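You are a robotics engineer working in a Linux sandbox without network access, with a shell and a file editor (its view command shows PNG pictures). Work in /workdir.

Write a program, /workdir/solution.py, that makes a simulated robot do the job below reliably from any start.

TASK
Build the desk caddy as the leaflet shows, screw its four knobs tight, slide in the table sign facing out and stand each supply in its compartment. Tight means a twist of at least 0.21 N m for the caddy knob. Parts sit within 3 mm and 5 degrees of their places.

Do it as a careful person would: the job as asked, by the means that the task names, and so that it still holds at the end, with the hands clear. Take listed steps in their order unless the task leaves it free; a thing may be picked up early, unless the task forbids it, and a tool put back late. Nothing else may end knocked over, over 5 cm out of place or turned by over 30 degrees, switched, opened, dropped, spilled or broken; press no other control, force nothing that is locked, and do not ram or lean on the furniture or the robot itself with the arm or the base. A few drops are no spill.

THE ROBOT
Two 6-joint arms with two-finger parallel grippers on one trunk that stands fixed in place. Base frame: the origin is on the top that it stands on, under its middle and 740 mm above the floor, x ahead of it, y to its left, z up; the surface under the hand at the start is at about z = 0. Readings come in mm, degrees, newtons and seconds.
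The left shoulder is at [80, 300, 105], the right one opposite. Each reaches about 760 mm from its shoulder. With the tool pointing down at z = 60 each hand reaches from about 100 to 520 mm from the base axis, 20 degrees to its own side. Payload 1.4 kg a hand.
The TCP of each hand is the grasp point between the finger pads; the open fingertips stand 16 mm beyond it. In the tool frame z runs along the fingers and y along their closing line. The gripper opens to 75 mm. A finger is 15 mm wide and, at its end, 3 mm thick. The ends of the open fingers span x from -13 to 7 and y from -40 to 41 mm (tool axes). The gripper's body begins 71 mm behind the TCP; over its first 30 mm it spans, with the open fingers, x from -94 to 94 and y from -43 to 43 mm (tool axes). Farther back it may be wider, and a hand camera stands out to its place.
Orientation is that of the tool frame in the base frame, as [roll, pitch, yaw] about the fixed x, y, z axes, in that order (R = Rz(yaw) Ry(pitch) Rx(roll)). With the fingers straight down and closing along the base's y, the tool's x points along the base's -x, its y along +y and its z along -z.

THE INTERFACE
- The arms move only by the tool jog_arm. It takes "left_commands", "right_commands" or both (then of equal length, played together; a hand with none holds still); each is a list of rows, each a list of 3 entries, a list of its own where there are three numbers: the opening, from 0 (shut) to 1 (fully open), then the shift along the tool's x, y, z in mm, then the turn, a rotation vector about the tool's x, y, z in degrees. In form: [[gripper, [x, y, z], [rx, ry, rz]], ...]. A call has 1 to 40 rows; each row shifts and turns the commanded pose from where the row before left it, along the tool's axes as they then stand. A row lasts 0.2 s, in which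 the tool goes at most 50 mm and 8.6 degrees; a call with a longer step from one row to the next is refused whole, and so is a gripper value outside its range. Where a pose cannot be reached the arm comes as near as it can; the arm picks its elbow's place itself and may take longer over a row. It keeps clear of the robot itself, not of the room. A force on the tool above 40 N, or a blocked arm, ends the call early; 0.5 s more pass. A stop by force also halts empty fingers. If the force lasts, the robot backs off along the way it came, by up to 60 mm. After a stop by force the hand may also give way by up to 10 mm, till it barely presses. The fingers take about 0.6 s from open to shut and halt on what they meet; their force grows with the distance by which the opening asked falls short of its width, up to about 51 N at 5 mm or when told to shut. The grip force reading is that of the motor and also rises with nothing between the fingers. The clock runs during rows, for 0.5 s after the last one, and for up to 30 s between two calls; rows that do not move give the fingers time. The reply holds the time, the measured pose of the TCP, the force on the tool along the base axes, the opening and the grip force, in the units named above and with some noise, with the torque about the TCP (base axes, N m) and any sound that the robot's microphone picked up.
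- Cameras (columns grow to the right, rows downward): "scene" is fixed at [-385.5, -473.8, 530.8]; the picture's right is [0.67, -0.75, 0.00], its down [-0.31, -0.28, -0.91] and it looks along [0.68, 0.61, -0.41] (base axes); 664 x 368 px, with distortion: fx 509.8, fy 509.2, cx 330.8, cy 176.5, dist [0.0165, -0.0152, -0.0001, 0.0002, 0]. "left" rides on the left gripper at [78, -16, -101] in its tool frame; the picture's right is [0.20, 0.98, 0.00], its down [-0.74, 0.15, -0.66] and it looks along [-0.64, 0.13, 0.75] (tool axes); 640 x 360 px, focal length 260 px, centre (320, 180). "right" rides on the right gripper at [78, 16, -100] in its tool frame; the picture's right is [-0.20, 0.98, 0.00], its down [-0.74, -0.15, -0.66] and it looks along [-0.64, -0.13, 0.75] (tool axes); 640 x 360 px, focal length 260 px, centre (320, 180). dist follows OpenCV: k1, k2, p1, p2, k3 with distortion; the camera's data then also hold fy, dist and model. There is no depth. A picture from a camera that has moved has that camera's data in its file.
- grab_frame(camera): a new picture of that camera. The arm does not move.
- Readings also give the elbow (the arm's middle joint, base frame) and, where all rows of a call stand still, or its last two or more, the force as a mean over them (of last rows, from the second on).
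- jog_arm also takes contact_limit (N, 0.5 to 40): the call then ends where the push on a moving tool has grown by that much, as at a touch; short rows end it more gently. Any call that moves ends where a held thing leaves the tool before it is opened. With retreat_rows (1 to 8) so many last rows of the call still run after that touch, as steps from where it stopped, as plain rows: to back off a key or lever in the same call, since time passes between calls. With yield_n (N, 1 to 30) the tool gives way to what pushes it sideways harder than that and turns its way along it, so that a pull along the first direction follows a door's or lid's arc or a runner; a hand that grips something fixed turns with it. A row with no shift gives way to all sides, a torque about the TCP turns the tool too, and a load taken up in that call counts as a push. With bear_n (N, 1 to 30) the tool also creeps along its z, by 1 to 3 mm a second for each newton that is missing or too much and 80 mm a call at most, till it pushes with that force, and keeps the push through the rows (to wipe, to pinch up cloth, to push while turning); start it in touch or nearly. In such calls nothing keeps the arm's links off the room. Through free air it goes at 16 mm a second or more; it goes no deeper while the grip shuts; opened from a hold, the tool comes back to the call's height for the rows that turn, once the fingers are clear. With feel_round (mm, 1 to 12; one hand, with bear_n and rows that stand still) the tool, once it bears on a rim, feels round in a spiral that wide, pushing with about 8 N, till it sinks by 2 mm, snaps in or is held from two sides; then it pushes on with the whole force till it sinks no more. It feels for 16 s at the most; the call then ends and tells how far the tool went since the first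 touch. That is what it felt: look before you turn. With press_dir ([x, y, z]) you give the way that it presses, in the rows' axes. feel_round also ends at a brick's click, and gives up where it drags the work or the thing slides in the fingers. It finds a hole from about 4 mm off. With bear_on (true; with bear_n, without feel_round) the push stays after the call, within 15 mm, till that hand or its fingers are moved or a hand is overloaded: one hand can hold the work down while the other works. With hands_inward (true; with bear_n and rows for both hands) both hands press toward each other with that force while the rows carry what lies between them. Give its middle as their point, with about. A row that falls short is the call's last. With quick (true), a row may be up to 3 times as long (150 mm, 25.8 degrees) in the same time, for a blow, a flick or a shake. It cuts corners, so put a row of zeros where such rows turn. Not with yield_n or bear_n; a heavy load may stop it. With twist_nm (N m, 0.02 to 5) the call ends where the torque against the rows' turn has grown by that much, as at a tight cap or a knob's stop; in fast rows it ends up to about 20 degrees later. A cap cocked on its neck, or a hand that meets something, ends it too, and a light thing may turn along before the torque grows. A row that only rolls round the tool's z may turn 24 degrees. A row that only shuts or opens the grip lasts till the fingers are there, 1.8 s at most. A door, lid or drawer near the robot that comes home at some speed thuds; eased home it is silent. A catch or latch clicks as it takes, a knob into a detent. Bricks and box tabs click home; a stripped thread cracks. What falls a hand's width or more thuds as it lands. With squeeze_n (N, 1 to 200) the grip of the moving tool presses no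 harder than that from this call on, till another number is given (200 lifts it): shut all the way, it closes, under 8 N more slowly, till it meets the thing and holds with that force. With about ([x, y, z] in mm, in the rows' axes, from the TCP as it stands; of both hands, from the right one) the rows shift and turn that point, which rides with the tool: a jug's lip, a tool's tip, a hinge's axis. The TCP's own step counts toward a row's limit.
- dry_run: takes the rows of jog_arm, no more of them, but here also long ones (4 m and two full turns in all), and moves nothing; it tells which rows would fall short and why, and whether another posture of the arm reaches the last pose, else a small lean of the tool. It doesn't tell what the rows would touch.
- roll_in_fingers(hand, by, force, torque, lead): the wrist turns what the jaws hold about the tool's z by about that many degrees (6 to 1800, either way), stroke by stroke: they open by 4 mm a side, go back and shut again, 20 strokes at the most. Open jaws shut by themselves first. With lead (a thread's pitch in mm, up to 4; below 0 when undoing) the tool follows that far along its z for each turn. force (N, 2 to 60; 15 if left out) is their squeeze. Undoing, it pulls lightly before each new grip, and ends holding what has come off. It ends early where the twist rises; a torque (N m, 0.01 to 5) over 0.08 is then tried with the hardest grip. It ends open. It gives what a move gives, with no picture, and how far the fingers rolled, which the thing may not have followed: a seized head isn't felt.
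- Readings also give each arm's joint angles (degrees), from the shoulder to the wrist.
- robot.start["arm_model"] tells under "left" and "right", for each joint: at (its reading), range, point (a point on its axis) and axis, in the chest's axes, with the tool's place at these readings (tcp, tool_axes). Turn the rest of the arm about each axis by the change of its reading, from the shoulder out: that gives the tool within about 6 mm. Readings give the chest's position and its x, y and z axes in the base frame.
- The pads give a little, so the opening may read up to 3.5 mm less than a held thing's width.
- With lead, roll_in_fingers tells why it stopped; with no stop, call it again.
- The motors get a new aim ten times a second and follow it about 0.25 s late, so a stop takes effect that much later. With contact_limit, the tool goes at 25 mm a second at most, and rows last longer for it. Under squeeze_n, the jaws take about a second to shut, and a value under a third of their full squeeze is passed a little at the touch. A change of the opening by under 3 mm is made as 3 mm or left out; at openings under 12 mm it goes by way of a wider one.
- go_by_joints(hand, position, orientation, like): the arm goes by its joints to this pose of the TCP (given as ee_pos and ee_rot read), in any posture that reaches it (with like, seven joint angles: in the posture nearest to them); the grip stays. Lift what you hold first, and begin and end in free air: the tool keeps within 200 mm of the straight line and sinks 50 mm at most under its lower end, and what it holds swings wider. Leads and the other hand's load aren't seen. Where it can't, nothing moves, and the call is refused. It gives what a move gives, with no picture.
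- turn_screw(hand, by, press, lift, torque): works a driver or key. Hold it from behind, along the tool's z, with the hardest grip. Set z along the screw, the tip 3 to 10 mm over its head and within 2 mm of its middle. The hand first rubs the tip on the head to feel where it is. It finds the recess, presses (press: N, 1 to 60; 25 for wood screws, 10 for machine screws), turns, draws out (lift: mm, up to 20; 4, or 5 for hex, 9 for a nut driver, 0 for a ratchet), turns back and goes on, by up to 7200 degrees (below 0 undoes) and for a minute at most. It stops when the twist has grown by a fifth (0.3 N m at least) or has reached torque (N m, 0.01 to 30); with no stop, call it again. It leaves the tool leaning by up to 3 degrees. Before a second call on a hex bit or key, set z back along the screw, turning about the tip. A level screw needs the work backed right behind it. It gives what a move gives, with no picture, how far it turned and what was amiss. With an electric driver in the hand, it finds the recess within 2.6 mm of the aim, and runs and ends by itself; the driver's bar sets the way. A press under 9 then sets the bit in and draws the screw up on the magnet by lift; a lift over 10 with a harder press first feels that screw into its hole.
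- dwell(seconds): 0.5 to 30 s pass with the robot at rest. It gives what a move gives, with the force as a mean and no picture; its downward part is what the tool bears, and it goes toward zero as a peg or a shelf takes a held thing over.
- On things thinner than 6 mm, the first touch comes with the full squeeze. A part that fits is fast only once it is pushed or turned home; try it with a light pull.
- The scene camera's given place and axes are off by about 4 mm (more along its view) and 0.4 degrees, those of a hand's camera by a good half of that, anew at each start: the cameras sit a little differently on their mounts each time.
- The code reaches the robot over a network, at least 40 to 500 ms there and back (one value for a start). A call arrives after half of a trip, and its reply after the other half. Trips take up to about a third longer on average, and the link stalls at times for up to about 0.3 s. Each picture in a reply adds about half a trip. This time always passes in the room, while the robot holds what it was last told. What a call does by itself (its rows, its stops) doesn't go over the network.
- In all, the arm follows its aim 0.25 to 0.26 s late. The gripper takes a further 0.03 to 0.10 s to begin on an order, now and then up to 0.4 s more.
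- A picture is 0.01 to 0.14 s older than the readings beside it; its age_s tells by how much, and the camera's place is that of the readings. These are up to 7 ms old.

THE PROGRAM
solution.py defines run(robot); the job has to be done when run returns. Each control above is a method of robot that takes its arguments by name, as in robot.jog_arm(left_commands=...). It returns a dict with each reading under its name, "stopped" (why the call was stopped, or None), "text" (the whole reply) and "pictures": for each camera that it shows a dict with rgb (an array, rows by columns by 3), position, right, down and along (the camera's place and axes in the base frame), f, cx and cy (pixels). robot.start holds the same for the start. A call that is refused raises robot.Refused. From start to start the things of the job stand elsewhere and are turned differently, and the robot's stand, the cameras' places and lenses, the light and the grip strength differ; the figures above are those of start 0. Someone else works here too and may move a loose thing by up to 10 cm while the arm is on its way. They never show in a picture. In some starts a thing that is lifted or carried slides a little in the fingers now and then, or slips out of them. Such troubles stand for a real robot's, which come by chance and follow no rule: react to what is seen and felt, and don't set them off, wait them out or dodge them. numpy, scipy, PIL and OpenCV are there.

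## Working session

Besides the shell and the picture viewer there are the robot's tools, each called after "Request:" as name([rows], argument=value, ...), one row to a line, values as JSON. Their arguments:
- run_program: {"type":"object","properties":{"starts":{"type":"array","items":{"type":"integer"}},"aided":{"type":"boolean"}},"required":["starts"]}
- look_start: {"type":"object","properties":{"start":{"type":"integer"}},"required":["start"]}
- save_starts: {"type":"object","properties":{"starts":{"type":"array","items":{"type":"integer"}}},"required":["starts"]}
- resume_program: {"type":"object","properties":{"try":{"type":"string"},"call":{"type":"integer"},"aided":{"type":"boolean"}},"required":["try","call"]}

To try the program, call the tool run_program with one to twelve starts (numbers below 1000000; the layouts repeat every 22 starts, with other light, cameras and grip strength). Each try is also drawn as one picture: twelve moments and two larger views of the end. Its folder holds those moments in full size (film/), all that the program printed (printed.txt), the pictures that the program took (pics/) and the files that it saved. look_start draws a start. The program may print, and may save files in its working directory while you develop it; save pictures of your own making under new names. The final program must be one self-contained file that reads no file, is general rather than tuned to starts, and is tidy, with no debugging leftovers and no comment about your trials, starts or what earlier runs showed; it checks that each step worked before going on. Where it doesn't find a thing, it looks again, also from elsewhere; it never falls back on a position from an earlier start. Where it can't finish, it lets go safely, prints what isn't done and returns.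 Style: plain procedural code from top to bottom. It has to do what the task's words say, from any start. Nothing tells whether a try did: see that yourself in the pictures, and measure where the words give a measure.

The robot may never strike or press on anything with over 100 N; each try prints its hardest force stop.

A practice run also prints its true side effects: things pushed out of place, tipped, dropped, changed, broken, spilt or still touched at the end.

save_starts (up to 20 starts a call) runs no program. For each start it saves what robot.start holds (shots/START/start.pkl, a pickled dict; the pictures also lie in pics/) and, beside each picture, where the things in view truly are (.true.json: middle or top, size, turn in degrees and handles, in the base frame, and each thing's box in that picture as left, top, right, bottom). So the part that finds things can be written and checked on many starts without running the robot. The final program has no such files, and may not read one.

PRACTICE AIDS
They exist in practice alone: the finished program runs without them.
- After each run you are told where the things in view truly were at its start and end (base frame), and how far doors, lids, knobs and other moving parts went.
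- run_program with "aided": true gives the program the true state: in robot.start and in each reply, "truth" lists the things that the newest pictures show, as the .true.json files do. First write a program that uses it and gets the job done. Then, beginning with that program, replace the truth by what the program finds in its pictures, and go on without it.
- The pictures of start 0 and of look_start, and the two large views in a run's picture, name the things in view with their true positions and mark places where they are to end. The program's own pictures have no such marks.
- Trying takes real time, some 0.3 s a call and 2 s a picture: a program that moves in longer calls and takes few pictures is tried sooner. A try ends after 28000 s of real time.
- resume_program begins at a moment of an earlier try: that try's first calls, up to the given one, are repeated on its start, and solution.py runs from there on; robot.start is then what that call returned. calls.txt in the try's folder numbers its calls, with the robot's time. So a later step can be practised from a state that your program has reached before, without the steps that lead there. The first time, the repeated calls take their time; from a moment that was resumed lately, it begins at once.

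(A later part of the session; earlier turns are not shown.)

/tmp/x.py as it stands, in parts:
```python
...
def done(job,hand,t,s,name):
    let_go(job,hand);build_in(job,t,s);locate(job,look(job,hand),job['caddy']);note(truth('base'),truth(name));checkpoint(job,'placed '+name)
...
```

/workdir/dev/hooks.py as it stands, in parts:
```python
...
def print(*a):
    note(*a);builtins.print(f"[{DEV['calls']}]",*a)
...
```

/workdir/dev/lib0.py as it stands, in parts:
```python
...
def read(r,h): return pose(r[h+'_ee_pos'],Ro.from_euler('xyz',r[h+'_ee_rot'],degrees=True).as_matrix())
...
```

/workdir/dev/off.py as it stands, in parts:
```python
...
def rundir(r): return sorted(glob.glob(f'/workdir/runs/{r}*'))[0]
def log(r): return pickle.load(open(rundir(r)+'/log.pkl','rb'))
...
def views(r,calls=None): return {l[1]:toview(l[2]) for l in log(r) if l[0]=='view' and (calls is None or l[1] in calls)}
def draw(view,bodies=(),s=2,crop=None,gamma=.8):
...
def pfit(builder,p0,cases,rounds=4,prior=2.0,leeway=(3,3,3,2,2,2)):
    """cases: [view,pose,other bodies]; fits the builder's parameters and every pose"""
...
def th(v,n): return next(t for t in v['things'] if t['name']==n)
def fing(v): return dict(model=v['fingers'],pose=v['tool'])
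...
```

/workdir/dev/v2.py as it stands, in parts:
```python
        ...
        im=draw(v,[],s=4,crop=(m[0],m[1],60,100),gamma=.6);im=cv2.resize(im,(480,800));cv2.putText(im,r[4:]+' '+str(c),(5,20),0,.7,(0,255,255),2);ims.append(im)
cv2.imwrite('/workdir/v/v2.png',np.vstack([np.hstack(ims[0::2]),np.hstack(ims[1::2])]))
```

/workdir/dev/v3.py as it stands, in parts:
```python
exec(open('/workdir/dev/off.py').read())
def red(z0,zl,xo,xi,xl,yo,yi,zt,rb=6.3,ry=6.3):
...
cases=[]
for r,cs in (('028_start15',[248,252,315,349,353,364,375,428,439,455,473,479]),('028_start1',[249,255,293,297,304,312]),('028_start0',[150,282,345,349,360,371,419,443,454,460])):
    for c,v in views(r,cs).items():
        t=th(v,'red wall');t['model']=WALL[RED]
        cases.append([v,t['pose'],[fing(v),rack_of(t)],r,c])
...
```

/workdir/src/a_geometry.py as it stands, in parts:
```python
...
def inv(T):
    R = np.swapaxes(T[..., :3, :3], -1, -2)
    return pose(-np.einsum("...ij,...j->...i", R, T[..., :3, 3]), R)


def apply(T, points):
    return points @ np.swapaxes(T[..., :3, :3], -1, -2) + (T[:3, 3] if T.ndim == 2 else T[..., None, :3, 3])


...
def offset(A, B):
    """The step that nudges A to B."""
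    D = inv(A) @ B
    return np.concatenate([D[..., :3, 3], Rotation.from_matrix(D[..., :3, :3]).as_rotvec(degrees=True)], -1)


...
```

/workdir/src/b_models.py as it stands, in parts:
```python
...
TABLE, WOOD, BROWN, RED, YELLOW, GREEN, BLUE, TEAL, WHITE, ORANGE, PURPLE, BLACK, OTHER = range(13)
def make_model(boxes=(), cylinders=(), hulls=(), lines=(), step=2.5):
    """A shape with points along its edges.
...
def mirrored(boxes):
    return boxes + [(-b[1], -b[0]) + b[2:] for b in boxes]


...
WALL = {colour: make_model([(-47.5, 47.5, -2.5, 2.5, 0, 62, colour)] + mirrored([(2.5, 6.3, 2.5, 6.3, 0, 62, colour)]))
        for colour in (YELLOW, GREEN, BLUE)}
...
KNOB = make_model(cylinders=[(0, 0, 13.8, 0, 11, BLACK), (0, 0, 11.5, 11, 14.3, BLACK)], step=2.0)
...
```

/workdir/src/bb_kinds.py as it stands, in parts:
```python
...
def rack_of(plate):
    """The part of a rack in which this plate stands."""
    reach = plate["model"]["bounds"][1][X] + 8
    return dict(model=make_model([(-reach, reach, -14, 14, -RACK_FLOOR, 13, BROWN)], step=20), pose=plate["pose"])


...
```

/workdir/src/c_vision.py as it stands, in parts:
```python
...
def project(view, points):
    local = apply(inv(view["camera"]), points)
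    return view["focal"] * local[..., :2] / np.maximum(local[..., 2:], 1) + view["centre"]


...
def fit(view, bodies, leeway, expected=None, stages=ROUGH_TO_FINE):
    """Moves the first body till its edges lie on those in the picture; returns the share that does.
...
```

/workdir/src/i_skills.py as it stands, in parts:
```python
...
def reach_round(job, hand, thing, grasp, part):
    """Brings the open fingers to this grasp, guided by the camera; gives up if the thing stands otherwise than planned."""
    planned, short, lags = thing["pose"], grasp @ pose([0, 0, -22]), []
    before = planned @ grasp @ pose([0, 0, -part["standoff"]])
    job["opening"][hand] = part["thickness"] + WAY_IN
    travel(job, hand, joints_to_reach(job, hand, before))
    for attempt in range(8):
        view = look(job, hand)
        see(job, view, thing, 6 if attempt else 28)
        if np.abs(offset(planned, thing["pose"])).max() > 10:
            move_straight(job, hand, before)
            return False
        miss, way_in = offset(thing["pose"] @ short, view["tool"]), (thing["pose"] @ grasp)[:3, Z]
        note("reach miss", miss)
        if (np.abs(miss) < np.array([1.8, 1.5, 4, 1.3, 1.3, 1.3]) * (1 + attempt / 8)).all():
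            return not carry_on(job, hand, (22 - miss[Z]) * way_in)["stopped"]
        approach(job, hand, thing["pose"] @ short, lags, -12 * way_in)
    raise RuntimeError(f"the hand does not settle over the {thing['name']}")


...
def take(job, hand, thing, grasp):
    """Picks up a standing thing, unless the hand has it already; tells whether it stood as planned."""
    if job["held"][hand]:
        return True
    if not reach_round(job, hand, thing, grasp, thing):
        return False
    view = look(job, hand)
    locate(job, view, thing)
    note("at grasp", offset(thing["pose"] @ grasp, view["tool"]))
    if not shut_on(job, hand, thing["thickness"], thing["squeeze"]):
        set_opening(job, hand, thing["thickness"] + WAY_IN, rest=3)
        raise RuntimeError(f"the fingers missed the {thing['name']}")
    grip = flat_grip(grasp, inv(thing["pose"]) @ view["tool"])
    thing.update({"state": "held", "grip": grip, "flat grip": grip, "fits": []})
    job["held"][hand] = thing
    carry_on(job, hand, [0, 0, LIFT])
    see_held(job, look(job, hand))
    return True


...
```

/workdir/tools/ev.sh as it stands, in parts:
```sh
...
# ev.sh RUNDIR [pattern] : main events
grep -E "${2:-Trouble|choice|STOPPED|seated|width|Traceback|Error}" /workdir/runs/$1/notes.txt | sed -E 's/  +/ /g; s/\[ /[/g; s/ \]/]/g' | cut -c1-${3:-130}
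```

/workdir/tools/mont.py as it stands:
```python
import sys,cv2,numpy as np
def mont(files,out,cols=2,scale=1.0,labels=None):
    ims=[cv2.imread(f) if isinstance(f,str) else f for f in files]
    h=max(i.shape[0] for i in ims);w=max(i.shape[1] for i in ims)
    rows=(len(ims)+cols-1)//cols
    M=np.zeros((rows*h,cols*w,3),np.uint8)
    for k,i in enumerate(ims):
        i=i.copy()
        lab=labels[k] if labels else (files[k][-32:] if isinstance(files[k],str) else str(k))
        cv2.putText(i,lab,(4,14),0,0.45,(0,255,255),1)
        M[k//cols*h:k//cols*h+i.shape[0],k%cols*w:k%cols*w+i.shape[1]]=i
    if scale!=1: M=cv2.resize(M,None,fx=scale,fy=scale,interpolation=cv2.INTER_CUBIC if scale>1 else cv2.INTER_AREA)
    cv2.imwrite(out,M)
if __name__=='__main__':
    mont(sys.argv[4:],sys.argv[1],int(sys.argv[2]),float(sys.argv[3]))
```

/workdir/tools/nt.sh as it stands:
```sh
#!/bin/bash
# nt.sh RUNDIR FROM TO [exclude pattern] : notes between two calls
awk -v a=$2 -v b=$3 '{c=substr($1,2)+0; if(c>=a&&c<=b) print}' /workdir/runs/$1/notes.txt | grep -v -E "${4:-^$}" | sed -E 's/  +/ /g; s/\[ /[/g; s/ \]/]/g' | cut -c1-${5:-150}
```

```bash
cd /workdir && cat > dev/v4.py <<'E'
exec(open('/workdir/dev/off.py').read())
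C=[]
for r in ('028_start15','028_start1','028_start0','028_start3','028_start10','028_start13'):
    for l in log(r):
        if l[0]!='view': continue
        d=l[2];t=th(d,'red wall')
        if t['state']=='loose': T=t['pose']
        elif t['state']=='built': T=d['things'][0]['pose']@t['seat']
        else: continue
        e=apply(inv(T),d['camera'][:3,3]);p=apply(inv(d['camera'])@T,np.array([0,-5,30.]))
        if p[2]>30 and abs(p[0]/p[2])<.9 and abs(p[1]/p[2])<.45 and e[1]<0: C.append((-e[1]/np.linalg.norm(e-[0,0,30])**2,r,l[1],T,t['state']))
C.sort(key=lambda c:-c[0]);ims=[];seen=[]
for s,r,c,T,st in C:
    if any(r==a and abs(c-b)<25 for a,b in seen): continue
    seen.append((r,c));v=views(r,[c])[c];b=dict(model=WALL[RED],pose=T);fit(v,[b,fing(v)],[3,3,2,1,1,3])
    p=project(v,apply(b['pose'],b['model']['points']));m=np.array([639,359])-(p.min(0)+p.max(0))/2;m=np.clip(m,[80,70],[640-80,360-70])
    im=draw(v,[b],s=3,crop=(m[0],m[1],80,70),gamma=.6);im=cv2.resize(im,(480,420));cv2.putText(im,r[4:]+' '+str(c)+st,(5,20),0,.7,(0,255,255),2);ims.append(im)
    if len(ims)==6: break
cv2.imwrite('/workdir/v/v2.png',np.vstack([np.hstack(ims[0::2]),np.hstack(ims[1::2])]))
E
python3 dev/v4.py
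```

```text
(no output)
```

View /workdir/v/v2.png

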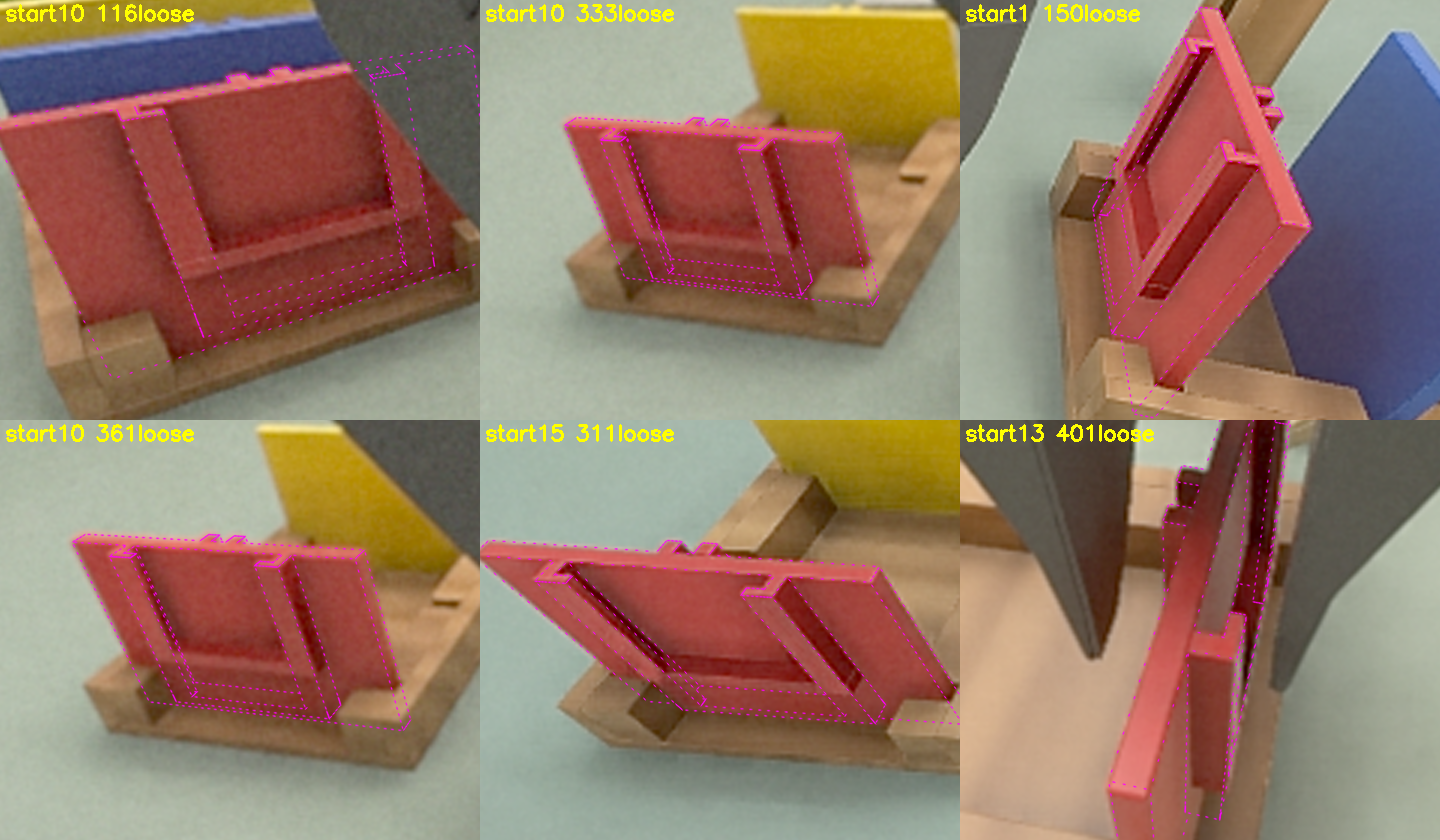

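```bash
cd /workdir && cat > dev/v5.py <<'E'
exec(open('/workdir/dev/off.py').read())
def red(z0,zl,xo,xi,xl,yo,yi,zt,rb,ry,ri):
    return make_model([(-47.5, 47.5, -2.5, 2.5, 0, 62, RED), (-xo, xo, -yo, -2.5, z0, zl, RED)] + mirrored(
    [(ri, rb, 2.5, ry, 0, 62, RED), (xi, xo, -yo, -2.5, zl, zt, RED), (xl, xi, -yo, -yi, zl, zt, RED)]))
cases=[]
for r,cs in (('028_start15',[311,248,252,349,364,439,455,473,479]),('028_start10',[333,361]),('028_start13',[401]),('028_start1',[150,249,293,297,304,312]),('028_start0',[150,282,345,360,371,443,454,460])):
    for c,v in views(r,cs).items():
        t=th(v,'red wall');t['model']=WALL[RED]
        cases.append([v,t['pose'],[fing(v),rack_of(t)],r,c])
p=pfit(red,[22,26,27.8,24.8,20.5,9,6.7,62,6.3,6.3,2.5],cases,rounds=6,leeway=(3,3,2,1,1,3))
cases=[]
for r,cs in (('028_start15',[482,484,486,488,490,495,500]),('028_start1',[315,317,319,321,332]),('028_start0',[463,465,467,469,471])):
    for c,v in views(r,cs).items():
        t=th(v,'red wall');t['model']=red(*p)
        b=dict(t);s=fit(v,[b,fing(v)],[3,1,3,1,2,1]);print(r,c,round(s,2),offset(v['tool']@t['flat grip'],b['pose']))
        cases.append([v,b['pose'],[fing(v)],r,c])
pfit(red,p,cases,rounds=4,leeway=(3,3,2,1,1,3))
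E
python3 dev/v5.py
```

```text
[23.23 27.11 28.04 24.67 20.61  8.61  6.53 62.08  6.23  6.39  2.49] sd [0.14 0.11 0.03 0.04 0.03 0.02 0.02 0.02 0.03 0.02 0.03] rms 0.45
[23.52 27.59 28.12 24.62 20.66  8.46  6.45 62.12  6.22  6.41  2.49] sd [0.12 0.09 0.03 0.03 0.03 0.01 0.02 0.02 0.03 0.02 0.03] rms 0.4
[23.7  27.84 28.12 24.58 20.66  8.4   6.4  62.14  6.21  6.41  2.5 ] sd [0.11 0.09 0.03 0.03 0.03 0.01 0.02 0.02 0.03 0.02 0.03] rms 0.39
[23.79 27.98 28.1  24.56 20.67  8.38  6.39 62.14  6.22  6.41  2.5 ] sd [0.11 0.11 0.03 0.03 0.05 0.01 0.02 0.02 0.03 0.02 0.03] rms 0.39
[23.85 28.04 28.1  24.53 20.66  8.38  6.37 62.14  6.23  6.41  2.5 ] sd [0.11 0.1  0.03 0.03 0.05 0.01 0.02 0.02 0.03 0.02 0.03] rms 0.35
[23.89 28.04 28.1  24.53 20.64  8.37  6.37 62.16  6.22  6.41  2.5 ] sd [0.11 0.09 0.03 0.03 0.03 0.01 0.02 0.02 0.03 0.02 0.03] rms 0.35
028_start15 482 0.89 [-1.81 -0.12  3.33 -0.82  2.75  0.36]
028_start15 484 0.92 [-3.89  0.04 -1.46 -0.56  2.87  0.28]
028_start15 486 0.87 [-3.59  0.19 -1.27 -0.49  2.58  0.4 ]
028_start15 488 0.88 [-3.31  0.19 -1.52 -0.48  2.48  0.3 ]
028_start15 490 0.87 [-3.33  0.19 -1.36 -0.43  2.46  0.25]
028_start15 495 0.88 [-3.39  0.11 -1.78 -0.5   2.76  0.16]
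028_start15 500 0.88 [-3.34  0.17 -1.6  -0.45  2.59  0.21]
028_start1 315 0.88 [ 1.87  0.14  2.19 -0.44 -1.78 -0.73]
028_start1 317 0.95 [ 3.9   0.09  1.02 -0.49 -2.17 -0.57]
028_start1 319 0.9 [ 4.23  0.07  1.71 -0.43 -1.74 -0.6 ]
028_start1 321 0.93 [ 3.52  0.14  1.41 -0.42 -1.47 -0.5 ]
028_start1 332 0.95 [ 4.22  0.07  1.04 -0.54 -2.55 -0.44]
028_start0 463 0.93 [ 1.8   0.06  3.99  0.   -2.82 -0.05]
028_start0 465 0.89 [ 1.59  0.08  3.43  0.08 -3.3  -0.06]
028_start0 467 0.87 [ 2.04  0.    3.69 -0.01 -3.28  0.16]
028_start0 469 0.8 [ 2.02  0.03  3.65  0.04 -3.29  0.2 ]
028_start0 471 0.88 [ 1.97 -0.05  3.75 -0.08 -3.2   0.2 ]
[24.36 28.38 28.17 24.27 20.37  8.41  6.29 62.02  6.24  6.2   2.34] sd [0.12 0.14 0.07 0.09 0.09 0.01 0.03 0.06 0.07 0.04 0.08] rms 0.38
[24.48 28.49 28.15 24.18 20.26  8.43  6.28 61.99  6.29  6.08  2.25] sd [0.12 0.14 0.07 0.08 0.08 0.01 0.03 0.06 0.06 0.04 0.07] rms 0.37
[24.48 28.46 28.13 24.16 20.24  8.44  6.28 62.    6.33  6.08  2.21] sd [0.11 0.13 0.07 0.08 0.08 0.01 0.03 0.06 0.06 0.04 0.07] rms 0.32
[24.47 28.45 28.12 24.15 20.22  8.45  6.29 61.99  6.36  6.1   2.2 ] sd [0.12 0.14 0.07 0.08 0.08 0.01 0.03 0.06 0.06 0.04 0.07] rms 0.32
```

```bash
cd /workdir && cat > dev/v6.py <<'E'
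exec(open('/workdir/dev/off.py').read())
import re
for r in ('028_start0','028_start1','028_start3','028_start10','028_start13','028_start15'):
    N=open(rundir(r)+'/notes.txt').read().split('\n');L=log(r);V={l[1]:l[2] for l in L if l[0]=='view'};vs=sorted(V)
    for i,n in enumerate(N):
        if 'at grasp' in n:
            c=int(n[1:].split()[0]);p=vs[vs.index(c)-1];d=offset(V[p]['tool'],V[c]['tool'])
            g=np.array(re.findall(r'\[([^\[\]]*)\]$',n)[0].split(),float);m=[x for x in N[:i] if 'reach miss' in x][-1];m=np.array(re.findall(r'\[([^\[\]]*)\]$',m)[0].split(),float)
            nm=N[i-1].split('locate ')[-1][:8]
            print(r[4:].ljust(8),c,nm,'miss before',m[:3].round(1),'tool moved',(d[:3]-[0,0,22-m[2]]).round(1),'at grasp',g.round(1))
E
python3 dev/v6.py | sed -E 's/  +/ /g; s/\[ /[/g; s/ \]/]/g'
```

```text
start0 121 post 0.8 miss before [0.3 -0.9 3.1] tool moved [-1. 0.7 -2.] at grasp [-0.4 -0.3 -2.2 -0.2 -0.1 -0.1]
start0 159 post 0.9 miss before [0.5 1. 2.] tool moved [-1.2 0.5 -0.9] at grasp [-1.1 1.5 -0.5 1.1 0.1 1.3]
start0 207 post 0.9 miss before [-1.6 0.1 1.9] tool moved [-1.3 0.6 -2.1] at grasp [-2.5 0.3 -2.1 0.6 1.1 0.3]
start0 246 post 0.8 miss before [0.6 -1.8 0.8] tool moved [-1.1 1.1 -0.7] at grasp [0.2 -1.4 -0.7 -0.2 0.3 0.3]
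start0 286 yellow w miss before [0.6 0.1 0.9] tool moved [-0.5 -0.2 0.6] at grasp [0.2 -0.4 0.4 -0.1 -0. 0.2]
start0 319 green wa miss before [-0.9 0.1 1.1] tool moved [0.7 -1.7 -2.1] at grasp [-0.4 -1.7 -1.8 -0. -0.2 0.]
start0 351 red wall miss before [-0.9 0.1 -1.7] tool moved [-1.7 0.4 -0.1] at grasp [-2.8 0.4 0.2 -0.1 -0.5 0.]
start0 362 red wall miss before [-0.5 1.1 0.3] tool moved [-0.4 -0.7 -0.3] at grasp [-1.6 0.6 0.4 -0.2 -0.2 0.3]
start0 373 red wall miss before [-0.2 0.1 -1.1] tool moved [0.2 0.4 0.4] at grasp [0.6 -0. 0.4 0.4 -0. -0.2]
start0 382 red wall miss before [-2. -0.7 2.5] tool moved [0. 1.4 -0.7] at grasp [-2.1 0.5 -0.7 0.4 -0.5 0.4]
start0 393 blue wal miss before [-0.9 -1. -0.5] tool moved [0.3 0.8 2.3] at grasp [-0.8 -0.6 2.5 -0.1 0.1 0.1]
start0 425 red wall miss before [-0.2 -1.4 0.3] tool moved [0.9 0.8 0.2] at grasp [1.2 -0.8 -0.1 0.5 -0.1 -0.1]
start0 449 red wall miss before [0.2 1.1 -1.2] tool moved [-0.6 -0.4 -1.1] at grasp [0.3 0.3 -1. 0.1 -0. -0.4]
start0 460 red wall miss before [-0.1 -1.7 -1.1] tool moved [1.1 1.6 0.1] at grasp [1. -0.4 0.7 0.2 -0.4 -0.1]
start0 521 lower di miss before [0.5 0.7 0.8] tool moved [-5.4 1.6 -7.3] at grasp [-5. 2. -7.6 -0.4 -1.8 -0.1]
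start0 555 upper di miss before [-1.7 0.4 2.] tool moved [-0.2 0.2 -0.3] at grasp [-1.5 0.4 -0.4 -0.1 0.4 0.1]
start0 596 knob 0.4 miss before [-1.2 -0.9 1.5] tool moved [-0. 1.5 -0.2] at grasp [4.8 -1. -6.6 0.3 0.4 0.2]
start1 117 post 0.9 miss before [-1.2 -1.2 0.4] tool moved [-1.3 1. 0.4] at grasp [-1.9 -0.1 -0.2 0.1 0.6 -1.1]
start1 150 post 0.9 miss before [0. -1.4 0.8] tool moved [-1.8 -1.2 -0.3] at grasp [-1.8 -2.3 0. -0.3 -0. -0.1]
start1 185 post 0.9 miss before [-0.5 0.4 2.8] tool moved [-1. 0.3 -5.3] at grasp [-1.5 0.7 -5.8 -0.1 -0.1 -0.2]
start1 217 post 0.9 miss before [-1. 0.8 -4.1] tool moved [-1.3 0.2 -3.8] at grasp [-3.1 1. -3.4 -0.5 -0.3 0.]
start1 257 blue wal miss before [-0.9 -0.5 0.3] tool moved [-1.2 -0.2 -1.9] at grasp [-1.7 -0.2 -1.8 0. -0.3 -0.1]
start1 299 red wall miss before [1.8 -0.8 -1.4] tool moved [-0.7 0.5 0.6] at grasp [1.4 0.3 1.8 -0.8 0.4 0.2]
start1 312 red wall miss before [0.6 0.2 2.7] tool moved [-1.5 0.6 -3.2] at grasp [-1.1 0.6 -2.2 0.2 -0.8 -0.1]
start3 136 post 0.8 miss before [-1.7 0.6 3.1] tool moved [-1.1 -0.5 -1.1] at grasp [-2. -0.5 -1.7 -0.1 0.2 -0.4]
start3 164 post 0.8 miss before [-1.9 1.2 1.9] tool moved [-0.5 -0.7 0.6] at grasp [-1.5 -0.1 -0.4 -0.4 -0. -0.8]
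start3 198 post 0.9 miss before [-0.8 -0.7 1.] tool moved [-1.7 1.1 -0.9] at grasp [-2.4 -0.5 -0.9 0.4 1. 0.3]
start3 242 post 0.9 miss before [-1.8 1.4 2.2] tool moved [-0.4 -1.4 0.6] at grasp [-2.4 0.1 0.6 -0.3 0.2 -0.4]
start3 276 blue wal miss before [0.3 -0.3 0.1] tool moved [-0.1 -0.3 -0.5] at grasp [0.2 -0.9 -0.5 0.1 0.2 -0.4]
start3 310 green wa miss before [0.3 -0.6 3.8] tool moved [-0.4 0.4 -0.5] at grasp [0.3 -0.1 -0.2 -0.3 0.1 0.2]
start3 340 yellow w miss before [-0.4 0.5 -0.7] tool moved [0.7 -0.2 0.9] at grasp [0.5 0.3 0.8 -0.3 -0.6 0.2]
start3 370 red wall miss before [0.9 -0.8 -2.1] tool moved [0.4 0.4 0.1] at grasp [2.1 -0.3 0.1 0. 0.1 -0.1]
start3 381 red wall miss before [0.8 0.2 -1.] tool moved [-0.1 -0.3 1.2] at grasp [1.3 -0. 1.3 0.4 0.4 0.]
start3 392 red wall miss before [-0.4 0.4 0.1] tool moved [0.1 -0.2 0.1] at grasp [0.5 -0.1 -0.5 0. 0.2 -0.3]
start3 403 red wall miss before [0.1 0. 0.1] tool moved [0.1 -0. -0.6] at grasp [0.7 -0.2 -0.5 0.4 -0.1 -0.1]
start3 414 red wall miss before [0.6 0.2 -0.5] tool moved [-0.2 0.1 1.] at grasp [1.6 -0.2 0. 0.1 0.1 -0.3]
start3 425 red wall miss before [0.7 0.6 -1.1] tool moved [0. -0.3 -0.5] at grasp [0.8 0.2 -0.3 0.2 0. -0.1]
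start3 451 red wall miss before [0.7 0.8 -0.9] tool moved [-0.9 -0.9 -0.6] at grasp [0.2 -0.3 -0.5 0.1 0.5 -0.2]
start3 462 red wall miss before [1.1 0.1 -0.2] tool moved [-0.8 -0.3 -0.6] at grasp [0.3 -0.6 0.3 0.3 -0.2 -0.1]
start3 473 red wall miss before [0.2 -0.1 -0.1] tool moved [0. 0.1 0.6] at grasp [1.3 -0.5 -0.5 -0.1 0.1 -0.3]
start10 116 post 0.9 miss before [2. -0.3 -0.4] tool moved [-0.3 0.2 0.4] at grasp [1.8 0.3 0.5 -0.6 -0.2 -0.7]
start10 147 post 0.8 miss before [-0.3 -0.1 0.2] tool moved [-0.2 -0.3 -1.7] at grasp [0.4 -0.2 -2.1 1. -0.6 0.3]
start10 184 post 0.8 miss before [-0.5 0.8 0.2] tool moved [0.4 -0.3 -0.4] at grasp [-0.2 -0.1 -0.7 0.1 -0.2 -0.2]
start10 231 post 0.9 miss before [-0.4 0.8 0.8] tool moved [-0.6 0.2 -0.] at grasp [-1.2 1. 0.5 0.7 0.4 1.3]
start10 289 blue wal miss before [-1.8 -0.9 0.] tool moved [0.2 0.6 1.] at grasp [-1. -0.4 0.9 -0. -0.4 0.1]
start10 324 green wa miss before [-1.1 0.4 -1.1] tool moved [0. 0.2 -0.7] at grasp [0.8 0.9 -2. 0.4 -0.1 0.]
start10 381 red wall miss before [1.4 0.1 -2.3] tool moved [-0.6 0.4 0.2] at grasp [-2.2 0.4 2.2 0.7 -0.1 0.6]
start10 392 red wall miss before [0.2 -0.3 0.2] tool moved [-0.4 0.3 -0.3] at grasp [-0.5 -0.1 0.8 0.3 -0.3 -0.1]
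start10 403 red wall miss before [-1. -0.2 -0.9] tool moved [-0.3 -0.9 0.8] at grasp [-1.6 -1.2 2. -0. -0.3 -0.]
start10 414 red wall miss before [0.6 0.4 -1.7] tool moved [-0.6 -0.9 0.4] at grasp [-0.4 -0.3 2.3 -0.8 -0.6 0.1]
start10 435 red wall miss before [1.9 0.1 -2.1] tool moved [-0.4 0.6 0.3] at grasp [0. 0.5 1.8 -0.6 0.2 0.]
start10 458 red wall miss before [-1.9 0.7 -2.2] tool moved [-0.9 1.1 -0.] at grasp [-3.5 1.7 1.2 -0.2 -0.2 -0.3]
start10 467 red wall miss before [-0.8 -0.3 -2.2] tool moved [0. -0. -0.1] at grasp [-0.1 0.1 -0.1 -0.2 -0.4 1.2]
start10 476 red wall miss before [0.6 0.9 0.6] tool moved [-0.6 -0.1 -2.5] at grasp [0.9 0.8 -2.9 -0. -0.3 1.2]
start10 499 red wall miss before [0.1 -0.2 -2.3] tool moved [-0.5 0. 0.1] at grasp [-0.7 -0.2 2. 0.2 -0.1 0.]
start13 102 post 0.8 miss before [-0.4 -0.4 -1.4] tool moved [-0.9 -0.8 0.2] at grasp [-0.2 -1.7 -1.2 0.1 -0.6 0.1]
start13 133 post 0.9 miss before [-1.7 0.9 0.8] tool moved [-0. -1.2 0.2] at grasp [-1.5 -0.6 0.2 0. 0.1 -0.5]
start13 169 post 0.9 miss before [-0.7 0.1 1.8] tool moved [-0.4 1.9 -0.9] at grasp [0. 1.4 -1.2 -0.2 -0.2 -0.4]
start13 210 post 0.9 miss before [1.1 0.7 -2.] tool moved [-0. 0.4 -1.] at grasp [1. 1.1 -0.4 -0.1 -0.1 -0.1]
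start13 241 green wa miss before [0.4 0. 0.9] tool moved [0. 0.4 0.1] at grasp [0.8 0.2 -0. 0.2 0.1 -0.4]
start13 274 blue wal miss before [-0.3 0.1 0.3] tool moved [-1. -0.1 -0.2] at grasp [-0.7 -0.5 -0.8 0.1 -0.4 -0.]
start13 308 yellow w miss before [1.2 0.4 -0.3] tool moved [0.3 -1.3 -0.3] at grasp [1.5 -1. 0. -0.4 -0. 0.2]
start13 357 red wall miss before [-0. 0.1 0.6] tool moved [0.8 -0.5 0.4] at grasp [1.1 -0.5 0.3 -0.1 -0.6 0.2]
start13 368 red wall miss before [0.2 0.3 -0.4] tool moved [-0.1 0.1 0.3] at grasp [1.1 0.7 -0. 0.1 0.3 -0.4]
start13 379 red wall miss before [0.5 0.8 0.1] tool moved [0.3 0. -0.2] at grasp [1.2 0.5 0.1 0.4 0. -0.]
start13 390 red wall miss before [-0.1 0.8 -0.3] tool moved [0.3 0.2 -0.1] at grasp [1.2 0.3 -0.7 0.1 0. 0.]
start13 401 red wall miss before [-0.5 -0.4 -1.1] tool moved [-0.2 -0.6 1.1] at grasp [0.1 -0.7 1.2 0.1 0. -0.1]
start13 412 red wall miss before [0.3 0.4 -1.2] tool moved [-0.5 0.2 0.2] at grasp [0.5 0.5 0.2 0. 0.6 -0.3]
start13 423 red wall miss before [-0.1 -1. 0.4] tool moved [-0.6 1. 0.4] at grasp [0.4 -0.5 -0.2 0.4 -0.2 -0.1]
start13 434 red wall miss before [0.4 0. -0.2] tool moved [0.1 0.3 0.] at grasp [1.2 -0.1 -0.1 0. -0.2 -0.3]
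start13 445 red wall miss before [-0.1 -0.3 0.4] tool moved [-0.2 1.5 -0.7] at grasp [0.8 1.1 -1. 0.1 0. 0.]
start15 119 post 0.9 miss before [0.9 -0.1 2.2] tool moved [-0.2 0.5 0.9] at grasp [0.2 0.5 1.4 0.8 0.5 1.1]
start15 155 post 0.9 miss before [0.5 -0. -0.5] tool moved [-2.4 -0.1 -1.1] at grasp [-1.7 -0.2 -0.8 0.3 -0.6 0.1]
start15 191 post 0.9 miss before [0.1 0.5 1.5] tool moved [1.4 -0.7 -0.2] at grasp [2.1 -0.4 -0.5 0.5 -0.7 0.3]
start15 221 post 0.9 miss before [-0.2 -1.1 3.4] tool moved [-0.8 -0.6 0.] at grasp [-0.7 -2. -0.4 0.4 0.5 -0.2]
start15 252 blue wal miss before [1.6 0.8 4.] tool moved [-0.6 0.3 1.1] at grasp [1.8 0.8 0.8 -0.2 0.4 -0.3]
start15 282 green wa miss before [0.5 -0.8 -1.7] tool moved [0.3 -0.9 -0.1] at grasp [0.4 -1.6 0.1 0.4 0. 0.1]
start15 317 yellow w miss before [0.5 0.6 4.3] tool moved [-0.6 -1.5 0.5] at grasp [-0.3 -1. 0.4 0.4 0.4 -0.2]
start15 357 red wall miss before [-1.8 -0.9 -3.] tool moved [-0.6 1.5 -2.3] at grasp [-3.7 0.3 -0.7 -0.2 -0.5 -0.2]
start15 368 red wall miss before [-0.8 0.6 -4.2] tool moved [-3.8 -0.9 -6.9] at grasp [-4.8 -0.4 -5.7 -0.3 -1.1 -0.2]
start15 381 red wall miss before [0.5 0.6 0.8] tool moved [-2.3 -1.1 -4.5] at grasp [-1.9 -0.7 -3.2 0. -0.7 -0.3]
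start15 396 red wall miss before [0.5 0.2 -0.8] tool moved [-0.1 1. 0.9] at grasp [0.9 0.8 0.3 0.2 0.1 0.]
start15 432 red wall miss before [-0.6 -0.8 -1.6] tool moved [-0.9 1.4 -3.1] at grasp [-1.1 0.8 -2.3 -0.3 -0.1 1.]
start15 449 red wall miss before [2.3 0.4 -0.] tool moved [-0.8 0.4 -2.1] at grasp [-1.6 0.6 0.7 0.1 -0.8 -0.6]
start15 461 red wall miss before [0.2 -0. -1.4] tool moved [-0.9 0.2 0.1] at grasp [-0.1 -0.1 0.3 0.3 0.2 -0.5]
start15 479 red wall miss before [-0. 0.3 -0.3] tool moved [-0.1 -0.7 -0.6] at grasp [0.5 -0.2 -0.4 -0.1 -0. 0.1]
```

```bash
cd /workdir && tools/nt.sh 028_start0 588 640 "^$" 170 | head -70; cat > dev/v7.py <<'E'
exec(open('/workdir/dev/off.py').read())
ims=[]
V=views('028_start0',range(588,625));print(list(V))
for c in [list(V)[i] for i in (0,2,3,4,6,-1)]:
    v=V[c];ks=[t for t in v['things'] if t['name']=='knob' and 'pose' in t];t=min(ks,key=lambda t:np.linalg.norm((t['pose']-v['tool'])[:3,3]));t['model']=KNOB
    p=project(v,apply(t['pose'],t['model']['points']));m=np.array([639,359])-(p.min(0)+p.max(0))/2
    im=draw(v,[t,fing(v)],s=5,crop=(m[0],m[1],48,42),gamma=.5);im=cv2.resize(im,(480,420));cv2.putText(im,str(c),(5,20),0,.7,(0,255,255),2);ims.append(im)
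cv2.imwrite('/workdir/v/v2.png',np.vstack([np.hstack(ims[:3]),np.hstack(ims[3:])]))
E
python3 dev/v7.py
```

```text
[588 1022s] locate caddy 0.73 0.63 [-0.63 0.61 0.27 0.15 -0.09 -0.03]
[588 1022s] seated upper divider 1.0 0.56 [0.17 0.35 -0.13 -0.03 -0.19 0.32]
[588 1022s] CHECKPOINT before knob
[588 1022s] direct knob 0.76
[588 1022s] choice build left knob 0.76 0.0 [-54. 54.] 15.0
[590 1028s] locate knob 0.96 0.9 [-2.81 -0.38 5.67 0.33 0.02 0.]
[590 1028s] reach miss [-2.57 -0.13 -16.19 -0.87 -0.64 -0.48]
[592 1031s] locate knob 0.97 0.9 [2.43 0.01 0.03 -0.03 -0.12 0.]
[592 1031s] reach miss [-7. -1.78 -3.24 -0.54 -0.21 0.01]
[594 1034s] locate knob 0.97 0.9 [-0.02 0.11 0.27 -0.32 -0.08 0.]
[594 1034s] reach miss [-1.23 -0.92 1.48 0.56 0.36 0.22]
[596 1035s] locate knob 0.44 0.94 [-3.35 -5.04 -6.42 0.17 0.21 -0.]
[596 1035s] at grasp [4.77 -0.97 -6.64 0.29 0.4 0.22]
[597 1038s] width 26.8 27.6
[599 1039s] in hand knob 0.47 0.76 [3.45 3.02 5.62 -6.26 5.93 0.02] [3.45 3.02 5.62 -6.26 5.93 0.02]
[601 1043s] locate caddy 0.83 0.73 [0.26 1.79 -0.16 0.76 0.24 0.33]
[601 1043s] in hand knob 0.71 0.73 [0.14 0.35 0.54 0.8 -0.08 -0.] [0.35 0.14 0.54 0.64 -0.24 -0.]
[601 1043s] CHECKPOINT over the seat knob
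[603 1046s] locate caddy 0.84 0.74 [-0.18 0.21 -0.12 0.12 0.16 -0.]
[603 1046s] in hand knob 0.74 0.74 [0.19 0.11 0.34 0.22 0.09 -0.] [0.47 0.07 0.61 0.45 -0.11 0.]
[603 1046s] line up miss [-5.01 3.52 -0.16 -0.15 0.03 -0.47]
[605 1049s] locate caddy 0.83 0.73 [-0.1 -0.11 -0.03 -0.03 0.06 -0.12]
[605 1049s] in hand knob 0.75 0.67 [0.02 0.05 0.04 0.16 0.1 -0.] [0.38 0.13 0.58 0.62 -0.07 0.]
[605 1049s] line up miss [-0.01 0.86 -0.67 0.34 0.25 0.33]
[606 1051s] lower 2 [-0.46 -0.61 6.36 0.19 0.52 0.34] [0.3, -4.1, 7.2]
[608 1057s] turn -119.0 [0.03, 0.11, 0.09] [-10.0, -0.5, 19.3] 26.8 [-1.3 -2.96 1.12]
[612 1064s] locate caddy 0.81 0.69 [0.52 -2.44 -0.12 -0.72 -0.31 -0.11]
[612 1064s] regrip miss 119.0 [2.76 -3.64 1.14 1.64 -0.05 7.39]
[614 1066s] locate caddy 0.8 0.71 [-0.42 0.29 -0.03 0.09 -0.19 -0.05]
[614 1066s] regrip miss 119.0 [2.48 -3.76 3.54 1.49 -0.53 -0.16]
[616 1068s] locate caddy 0.79 0.71 [0.14 0.28 0.29 0.09 0.02 0.07]
[616 1068s] regrip miss 119.0 [-0.95 0.28 3.11 -0.18 -0.14 -0.25]
[618 1071s] locate caddy 0.78 0.69 [-0.45 0.04 -0.15 -0.04 0.02 -0.05]
[618 1071s] regrip miss 119.0 [0.67 0.41 0.69 -0.35 0.31 -0.19]
[619 1073s] width 26.2 27.6
[621 1084s] turn -203.0 [0.32, 0.19, 0.16] [-3.6, -3.8, 16.9] 26.4 [-0.3 -3.79 -5.73]
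[621 1084s] Trouble: a pose is out of reach
[622 1085s] CHECKPOINT before knob
[622 1085s] direct knob inf
[622 1085s] choice relay left knob 2.84 8.55 [113.08 30.73] 169.81
[624 1098s] in hand knob 0.0 0.73 [-3.18 -5.03 6.01 -2.73 2.57 -0.01] [-2.83 -4.99 6.52 -2.19 2.43 -0.01]
[625 1099s] STOPPED jog_arm stopped in row 2 (left hand): the force on the tool passed its limit at 51 N (the readings are from after the stop); the commanded pose is now
[626 1099s] in hand knob 0.85 0.71 [-0.75 0.59 0.52 0.17 0.5 0.] [0.33 -0.49 0.52 0.29 0.62 0.]
[627 1101s] STOPPED jog_arm stopped in row 5 (left hand): the force on the tool passed its limit at 51 N (the readings are from after the stop); the commanded pose is now
[628 1101s] in hand knob 0.74 0.67 [0.38 -0.16 0.03 0.03 -0.08 -0.] [1.09 -0.95 0.28 0.24 0.29 -0.]
[629 1103s] STOPPED jog_arm stopped in row 5 (left hand): the force on the tool passed its limit at 52 N (the readings are from after the stop); the commanded pose is now
[630 1106s] STOPPED jog_arm stopped in row 13 (left hand): the force on the tool passed its limit at 43 N (the readings are from after the stop); the commanded pose is no
[634 1110s] locate knob 0.32 0.97 [-16.59 -10.4 0.1 0.05 -0.06 -0.]
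[634 1110s] locate knob 0.36 0.92 [-34.13 -15.72 0.19 0.07 0.08 0.]
[634 1110s] Trouble: the knob is not where it was
[635 1111s] CHECKPOINT before knob
[588, 590, 592, 594, 596, 599, 601, 603, 605, 612, 614, 616, 618, 624]
```

View /workdir/v/v2.png

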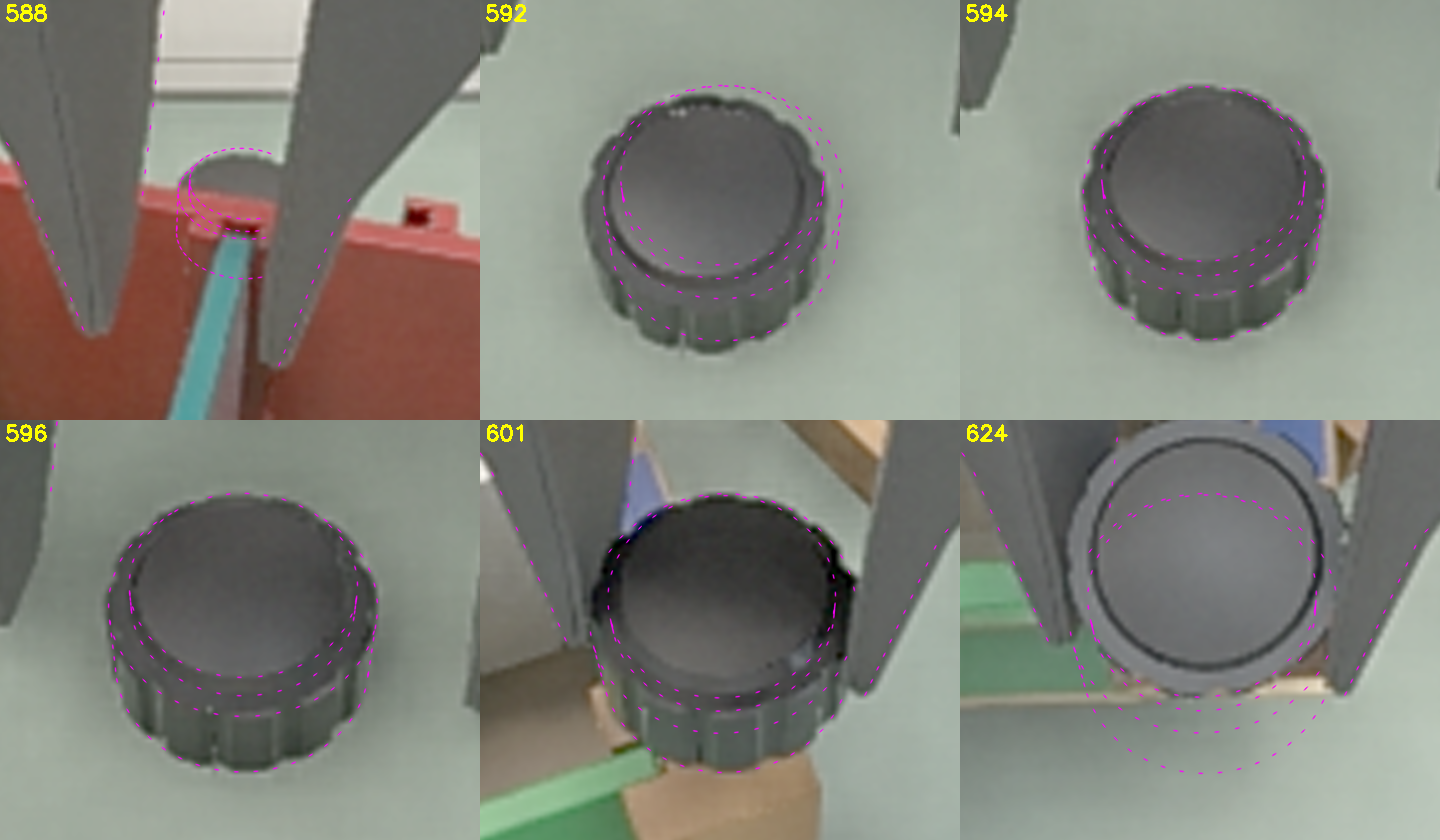

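```bash
cd /workdir && cat > dev/v8.py <<'E'
exec(open('/workdir/dev/off.py').read())
for r in ('028_start0','028_start1','028_start3','028_start10','028_start13','028_start15'):
    N=open(rundir(r)+'/notes.txt').read().split('\n');L=log(r);V={l[1]:l[2] for l in L if l[0]=='view'};out=[];done=set()
    for i,n in enumerate(N):
        if 'at grasp' in n:
            c=int(n[1:].split()[0]);d=V[c];t=min([t for t in d['things'][1:] if t['state']=='loose'],key=lambda t:np.linalg.norm((t['pose']-d['tool'])[:3,3]))
            k=(t['name'],tuple((t['pose'][:2,3]/30).round()))
            if k in done: continue
            done.add(k);out.append(f"{t['name'][:4]} {d['hand'][0]} ({t['pose'][0,3]:.0f},{t['pose'][1,3]:.0f}) z {t['pose'][2,3]-t['rest'][2,3]:.1f} tilt {np.degrees(np.arccos(t['pose'][2,2])):.1f}")
    print(r,'caddy',d['things'][0]['pose'][:3,3].round(),' | '.join(out))
E
python3 dev/v8.py
```

```text
028_start0 caddy [280. 212.   1.] post l (333,506) z 2.1 tilt 1.0 | post l (241,525) z 2.8 tilt 1.1 | post l (325,634) z 5.1 tilt 1.8 | post l (302,583) z 2.6 tilt 0.6 | yell l (298,407) z 1.0 tilt 0.6 | gree l (342,407) z 0.6 tilt 0.8 | red  l (210,407) z 0.8 tilt 1.0 | red  l (212,402) z -0.6 tilt 0.8 | blue l (255,403) z -0.2 tilt 0.5 | lowe l (261,43) z 2.0 tilt 1.2 | uppe l (301,42) z 1.2 tilt 1.2 | knob l (148,-48) z 6.0 tilt 0.2
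028_start1 caddy [ 257. -190.    0.] post r (347,-69) z 1.1 tilt 1.4 | post r (91,-113) z 0.7 tilt 0.3 | post r (134,176) z 4.0 tilt 1.5 | post r (243,134) z 1.2 tilt 0.7 | blue r (246,11) z -0.2 tilt 0.7 | red  r (202,14) z -2.5 tilt 1.3
028_start3 caddy [231. 230.  -0.] post l (240,554) z -0.3 tilt 0.8 | post l (148,556) z 0.1 tilt 1.0 | post l (387,540) z 0.6 tilt 1.1 | post l (121,456) z -0.8 tilt 1.0 | blue l (241,413) z -1.6 tilt 0.6 | gree l (329,412) z -2.3 tilt 0.5 | yell l (284,414) z -1.5 tilt 0.6 | red  l (196,414) z -3.1 tilt 1.2
028_start10 caddy [172. -79.   1.] post l (105,65) z 1.1 tilt 0.7 | post r (380,-30) z -2.6 tilt 0.5 | post l (334,265) z -2.1 tilt 1.8 | post l (228,238) z -0.5 tilt 1.7 | blue l (252,101) z -2.0 tilt 0.7 | gree r (341,103) z -1.7 tilt 0.6 | red  l (209,97) z -3.6 tilt 0.7 | red  r (209,106) z -1.3 tilt 2.6
028_start13 caddy [188.  18.   0.] post l (293,311) z -1.3 tilt 0.3 | post l (267,449) z -2.2 tilt 2.1 | post l (346,329) z -2.1 tilt 0.7 | post l (388,239) z -5.1 tilt 1.1 | gree l (324,209) z -4.3 tilt 1.0 | blue l (236,209) z -2.8 tilt 0.8 | yell l (279,213) z -3.5 tilt 0.7 | red  l (193,207) z -2.8 tilt 0.9
028_start15 caddy [189.  -7.  -1.] post l (283,303) z -1.3 tilt 1.0 | post r (272,91) z -4.0 tilt 0.9 | post l (398,241) z -2.7 tilt 1.3 | post l (299,440) z -2.3 tilt 1.6 | blue l (244,197) z -2.3 tilt 0.8 | gree l (332,198) z -2.9 tilt 0.5 | yell l (288,199) z -2.5 tilt 0.6 | red  r (198,207) z -3.7 tilt 1.3
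```

```bash
cd /workdir && grep -h STOPPED runs/*/notes.txt runs/*/printed.txt | sed -E 's/^\[[^]]*\] //; s/[0-9.]+/N/g' | sort | uniq -c | sort -rn | cut -c1-260 | head; cat > dev/v9.py <<'E'
exec(open('/workdir/dev/off.py').read())
import os
seen=set()
for r in sorted(glob.glob('/workdir/runs/02[0-7]*')):
    if not os.path.exists(r+'/log.pkl'): continue
    for l in pickle.load(open(r+'/log.pkl','rb')):
        if l[0]=='call' and l[4].get('stopped') and isinstance(l[4]['stopped'],str):
            k=''.join(c for c in l[4]['stopped'] if not c.isdigit())[:70]
            if k not in seen: seen.add(k);print(r[-12:],l[1],{a:b for a,b in l[3].items() if 'commands' not in a},l[4]['stopped'])
E
python3 dev/v9.py
```

```text
      4 STOPPED jog_arm stopped in row N (left hand): the held thing left the tool; the commanded pose is now the measured one
      4 STOPPED jog_arm stopped in row N (left hand): the force on the tool passed its limit at N N (the readings are from after the stop); the commanded pose is now the mea
      2 STOPPED jog_arm stopped in row N (left hand): it sank and bears again, or is held from two sides; the commanded pose is now the measured one
      1 STOPPED jog_arm stopped in row N (left hand): the force on the tool passed its limit at N N (the readings are from after the stop); the commanded pose is now the me
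s/021_start0 356 {'twist_nm': 0.3} stopped in row 21 (left hand): the held thing left the tool; the commanded pose is now the measured one
```

```bash
cd /workdir && ls runs/02[0-4]* | head -60 | tr '\n' ' '; grep -n -i -E "turn|twist|STOP" runs/021_start0/printed.txt | tail -32 | cut -c1-200; echo; tail -32 runs/022_start0/printed.txt | cut -c1-200
```

```text
runs/020_start0: calls.txt ck_288.pkl ck_293.pkl film film.png log.pkl pics printed.txt solution.py  runs/021_start0: calls.txt ck_357.pkl film film.png log.pkl pics printed.txt solution.py  runs/022_start0: calls.txt film film.png log.pkl pics printed.txt solution.py  runs/023_start0: calls.txt ck_299.pkl film film.png log.pkl pics printed.txt solution.py  runs/024_start0: calls.txt film film.png log.pkl pics printed.txt solution.py 28:[356 662s] STOPPED jog_arm stopped in row 21 (left hand): the held thing left the tool; the commanded pose is now the measured one

[364 659s] 4 3.0 [0.16, 0.09, 0.38] [-1.5, 0.1, 7.9] 26.8 []
[365 660s] 5 3.6 [0.12, 0.17, 0.39] [-2.4, 1.3, 8.8] 26.8 []
[366 660s] [([318.0, 294.0, 80.0], 49.0, 0)] [([266.0, 238.0, 40.0], 2.0, 0)]
[367 661s] 6 2.5 [0.05, -0.03, 0.23] [-3.1, 0.3, 8.3] 26.0 []
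[368 663s] 7 3.6 [-0.04, 0.0, 0.38] [-2.2, 0.9, 8.6] 25.8 []
[369 664s] 8 3.6 [0.07, 0.0, 0.4] [-2.9, 0.8, 7.8] 25.8 []
[370 664s] [([316.0, 295.0, 80.0], 41.0, 0)] [([258.0, 245.0, 40.0], -4.0, 0)]
[371 665s] 9 3.6 [-0.02, -0.02, 0.36] [-0.9, 1.3, 8.0] 25.8 []
[372 667s] STOPPED jog_arm stopped in row 3 (left hand): the held thing left the tool; the commanded pose is now the measured one
[372 667s] 10 1.0 [0.0, -0.01, 0.02] [-0.3, -0.6, -0.1] 0.0 []
[372 667s] t: 667.0
left_ee_pos: [318.6, 299.5, 80.6]
left_ee_rot: [-178.0, -2.1, -165.5]
left_wrist_force: [-0.3, -0.6, -0.1]
left_moment: [0.0, -0.01, 0.02]
left_gripper_width: 0.0
left_finger_force: 36.0
left_joint angles: [-3.3, 8.8, 0.0, 105.7, 67.1, 87.6, 11.2]
left_elbow: [119.9, 302.9, 366.2]
right_ee_pos: [227.0, -345.6, 337.8]
right_ee_rot: [-179.8, 50.0, 164.9]
right_wrist_force: [0.0, -0.2, -0.6]
right_moment: [0.0, 0.02, -0.05]
right_gripper_width: 0.0
right_finger_force: 39.4
right_joint angles: [-15.0, -34.8, 0.0, 84.5, 80.3, 90.2, 0.1]
right_elbow: [-66.0, -266.0, 322.0]
left joints allow a turn about the tool's z of: [130.0, -110.0]
chest position: [0.1, 0.1, 105.0]
chest axes: [[1.0, 0.0, 0.0], [0.0, 1.0, 0.0], [0.0, 0.0, 1.0]]
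stopped in row 3 (left hand): the held thing left the tool; the commanded pose is now the measured one
[372 667s] real time 326.59
```

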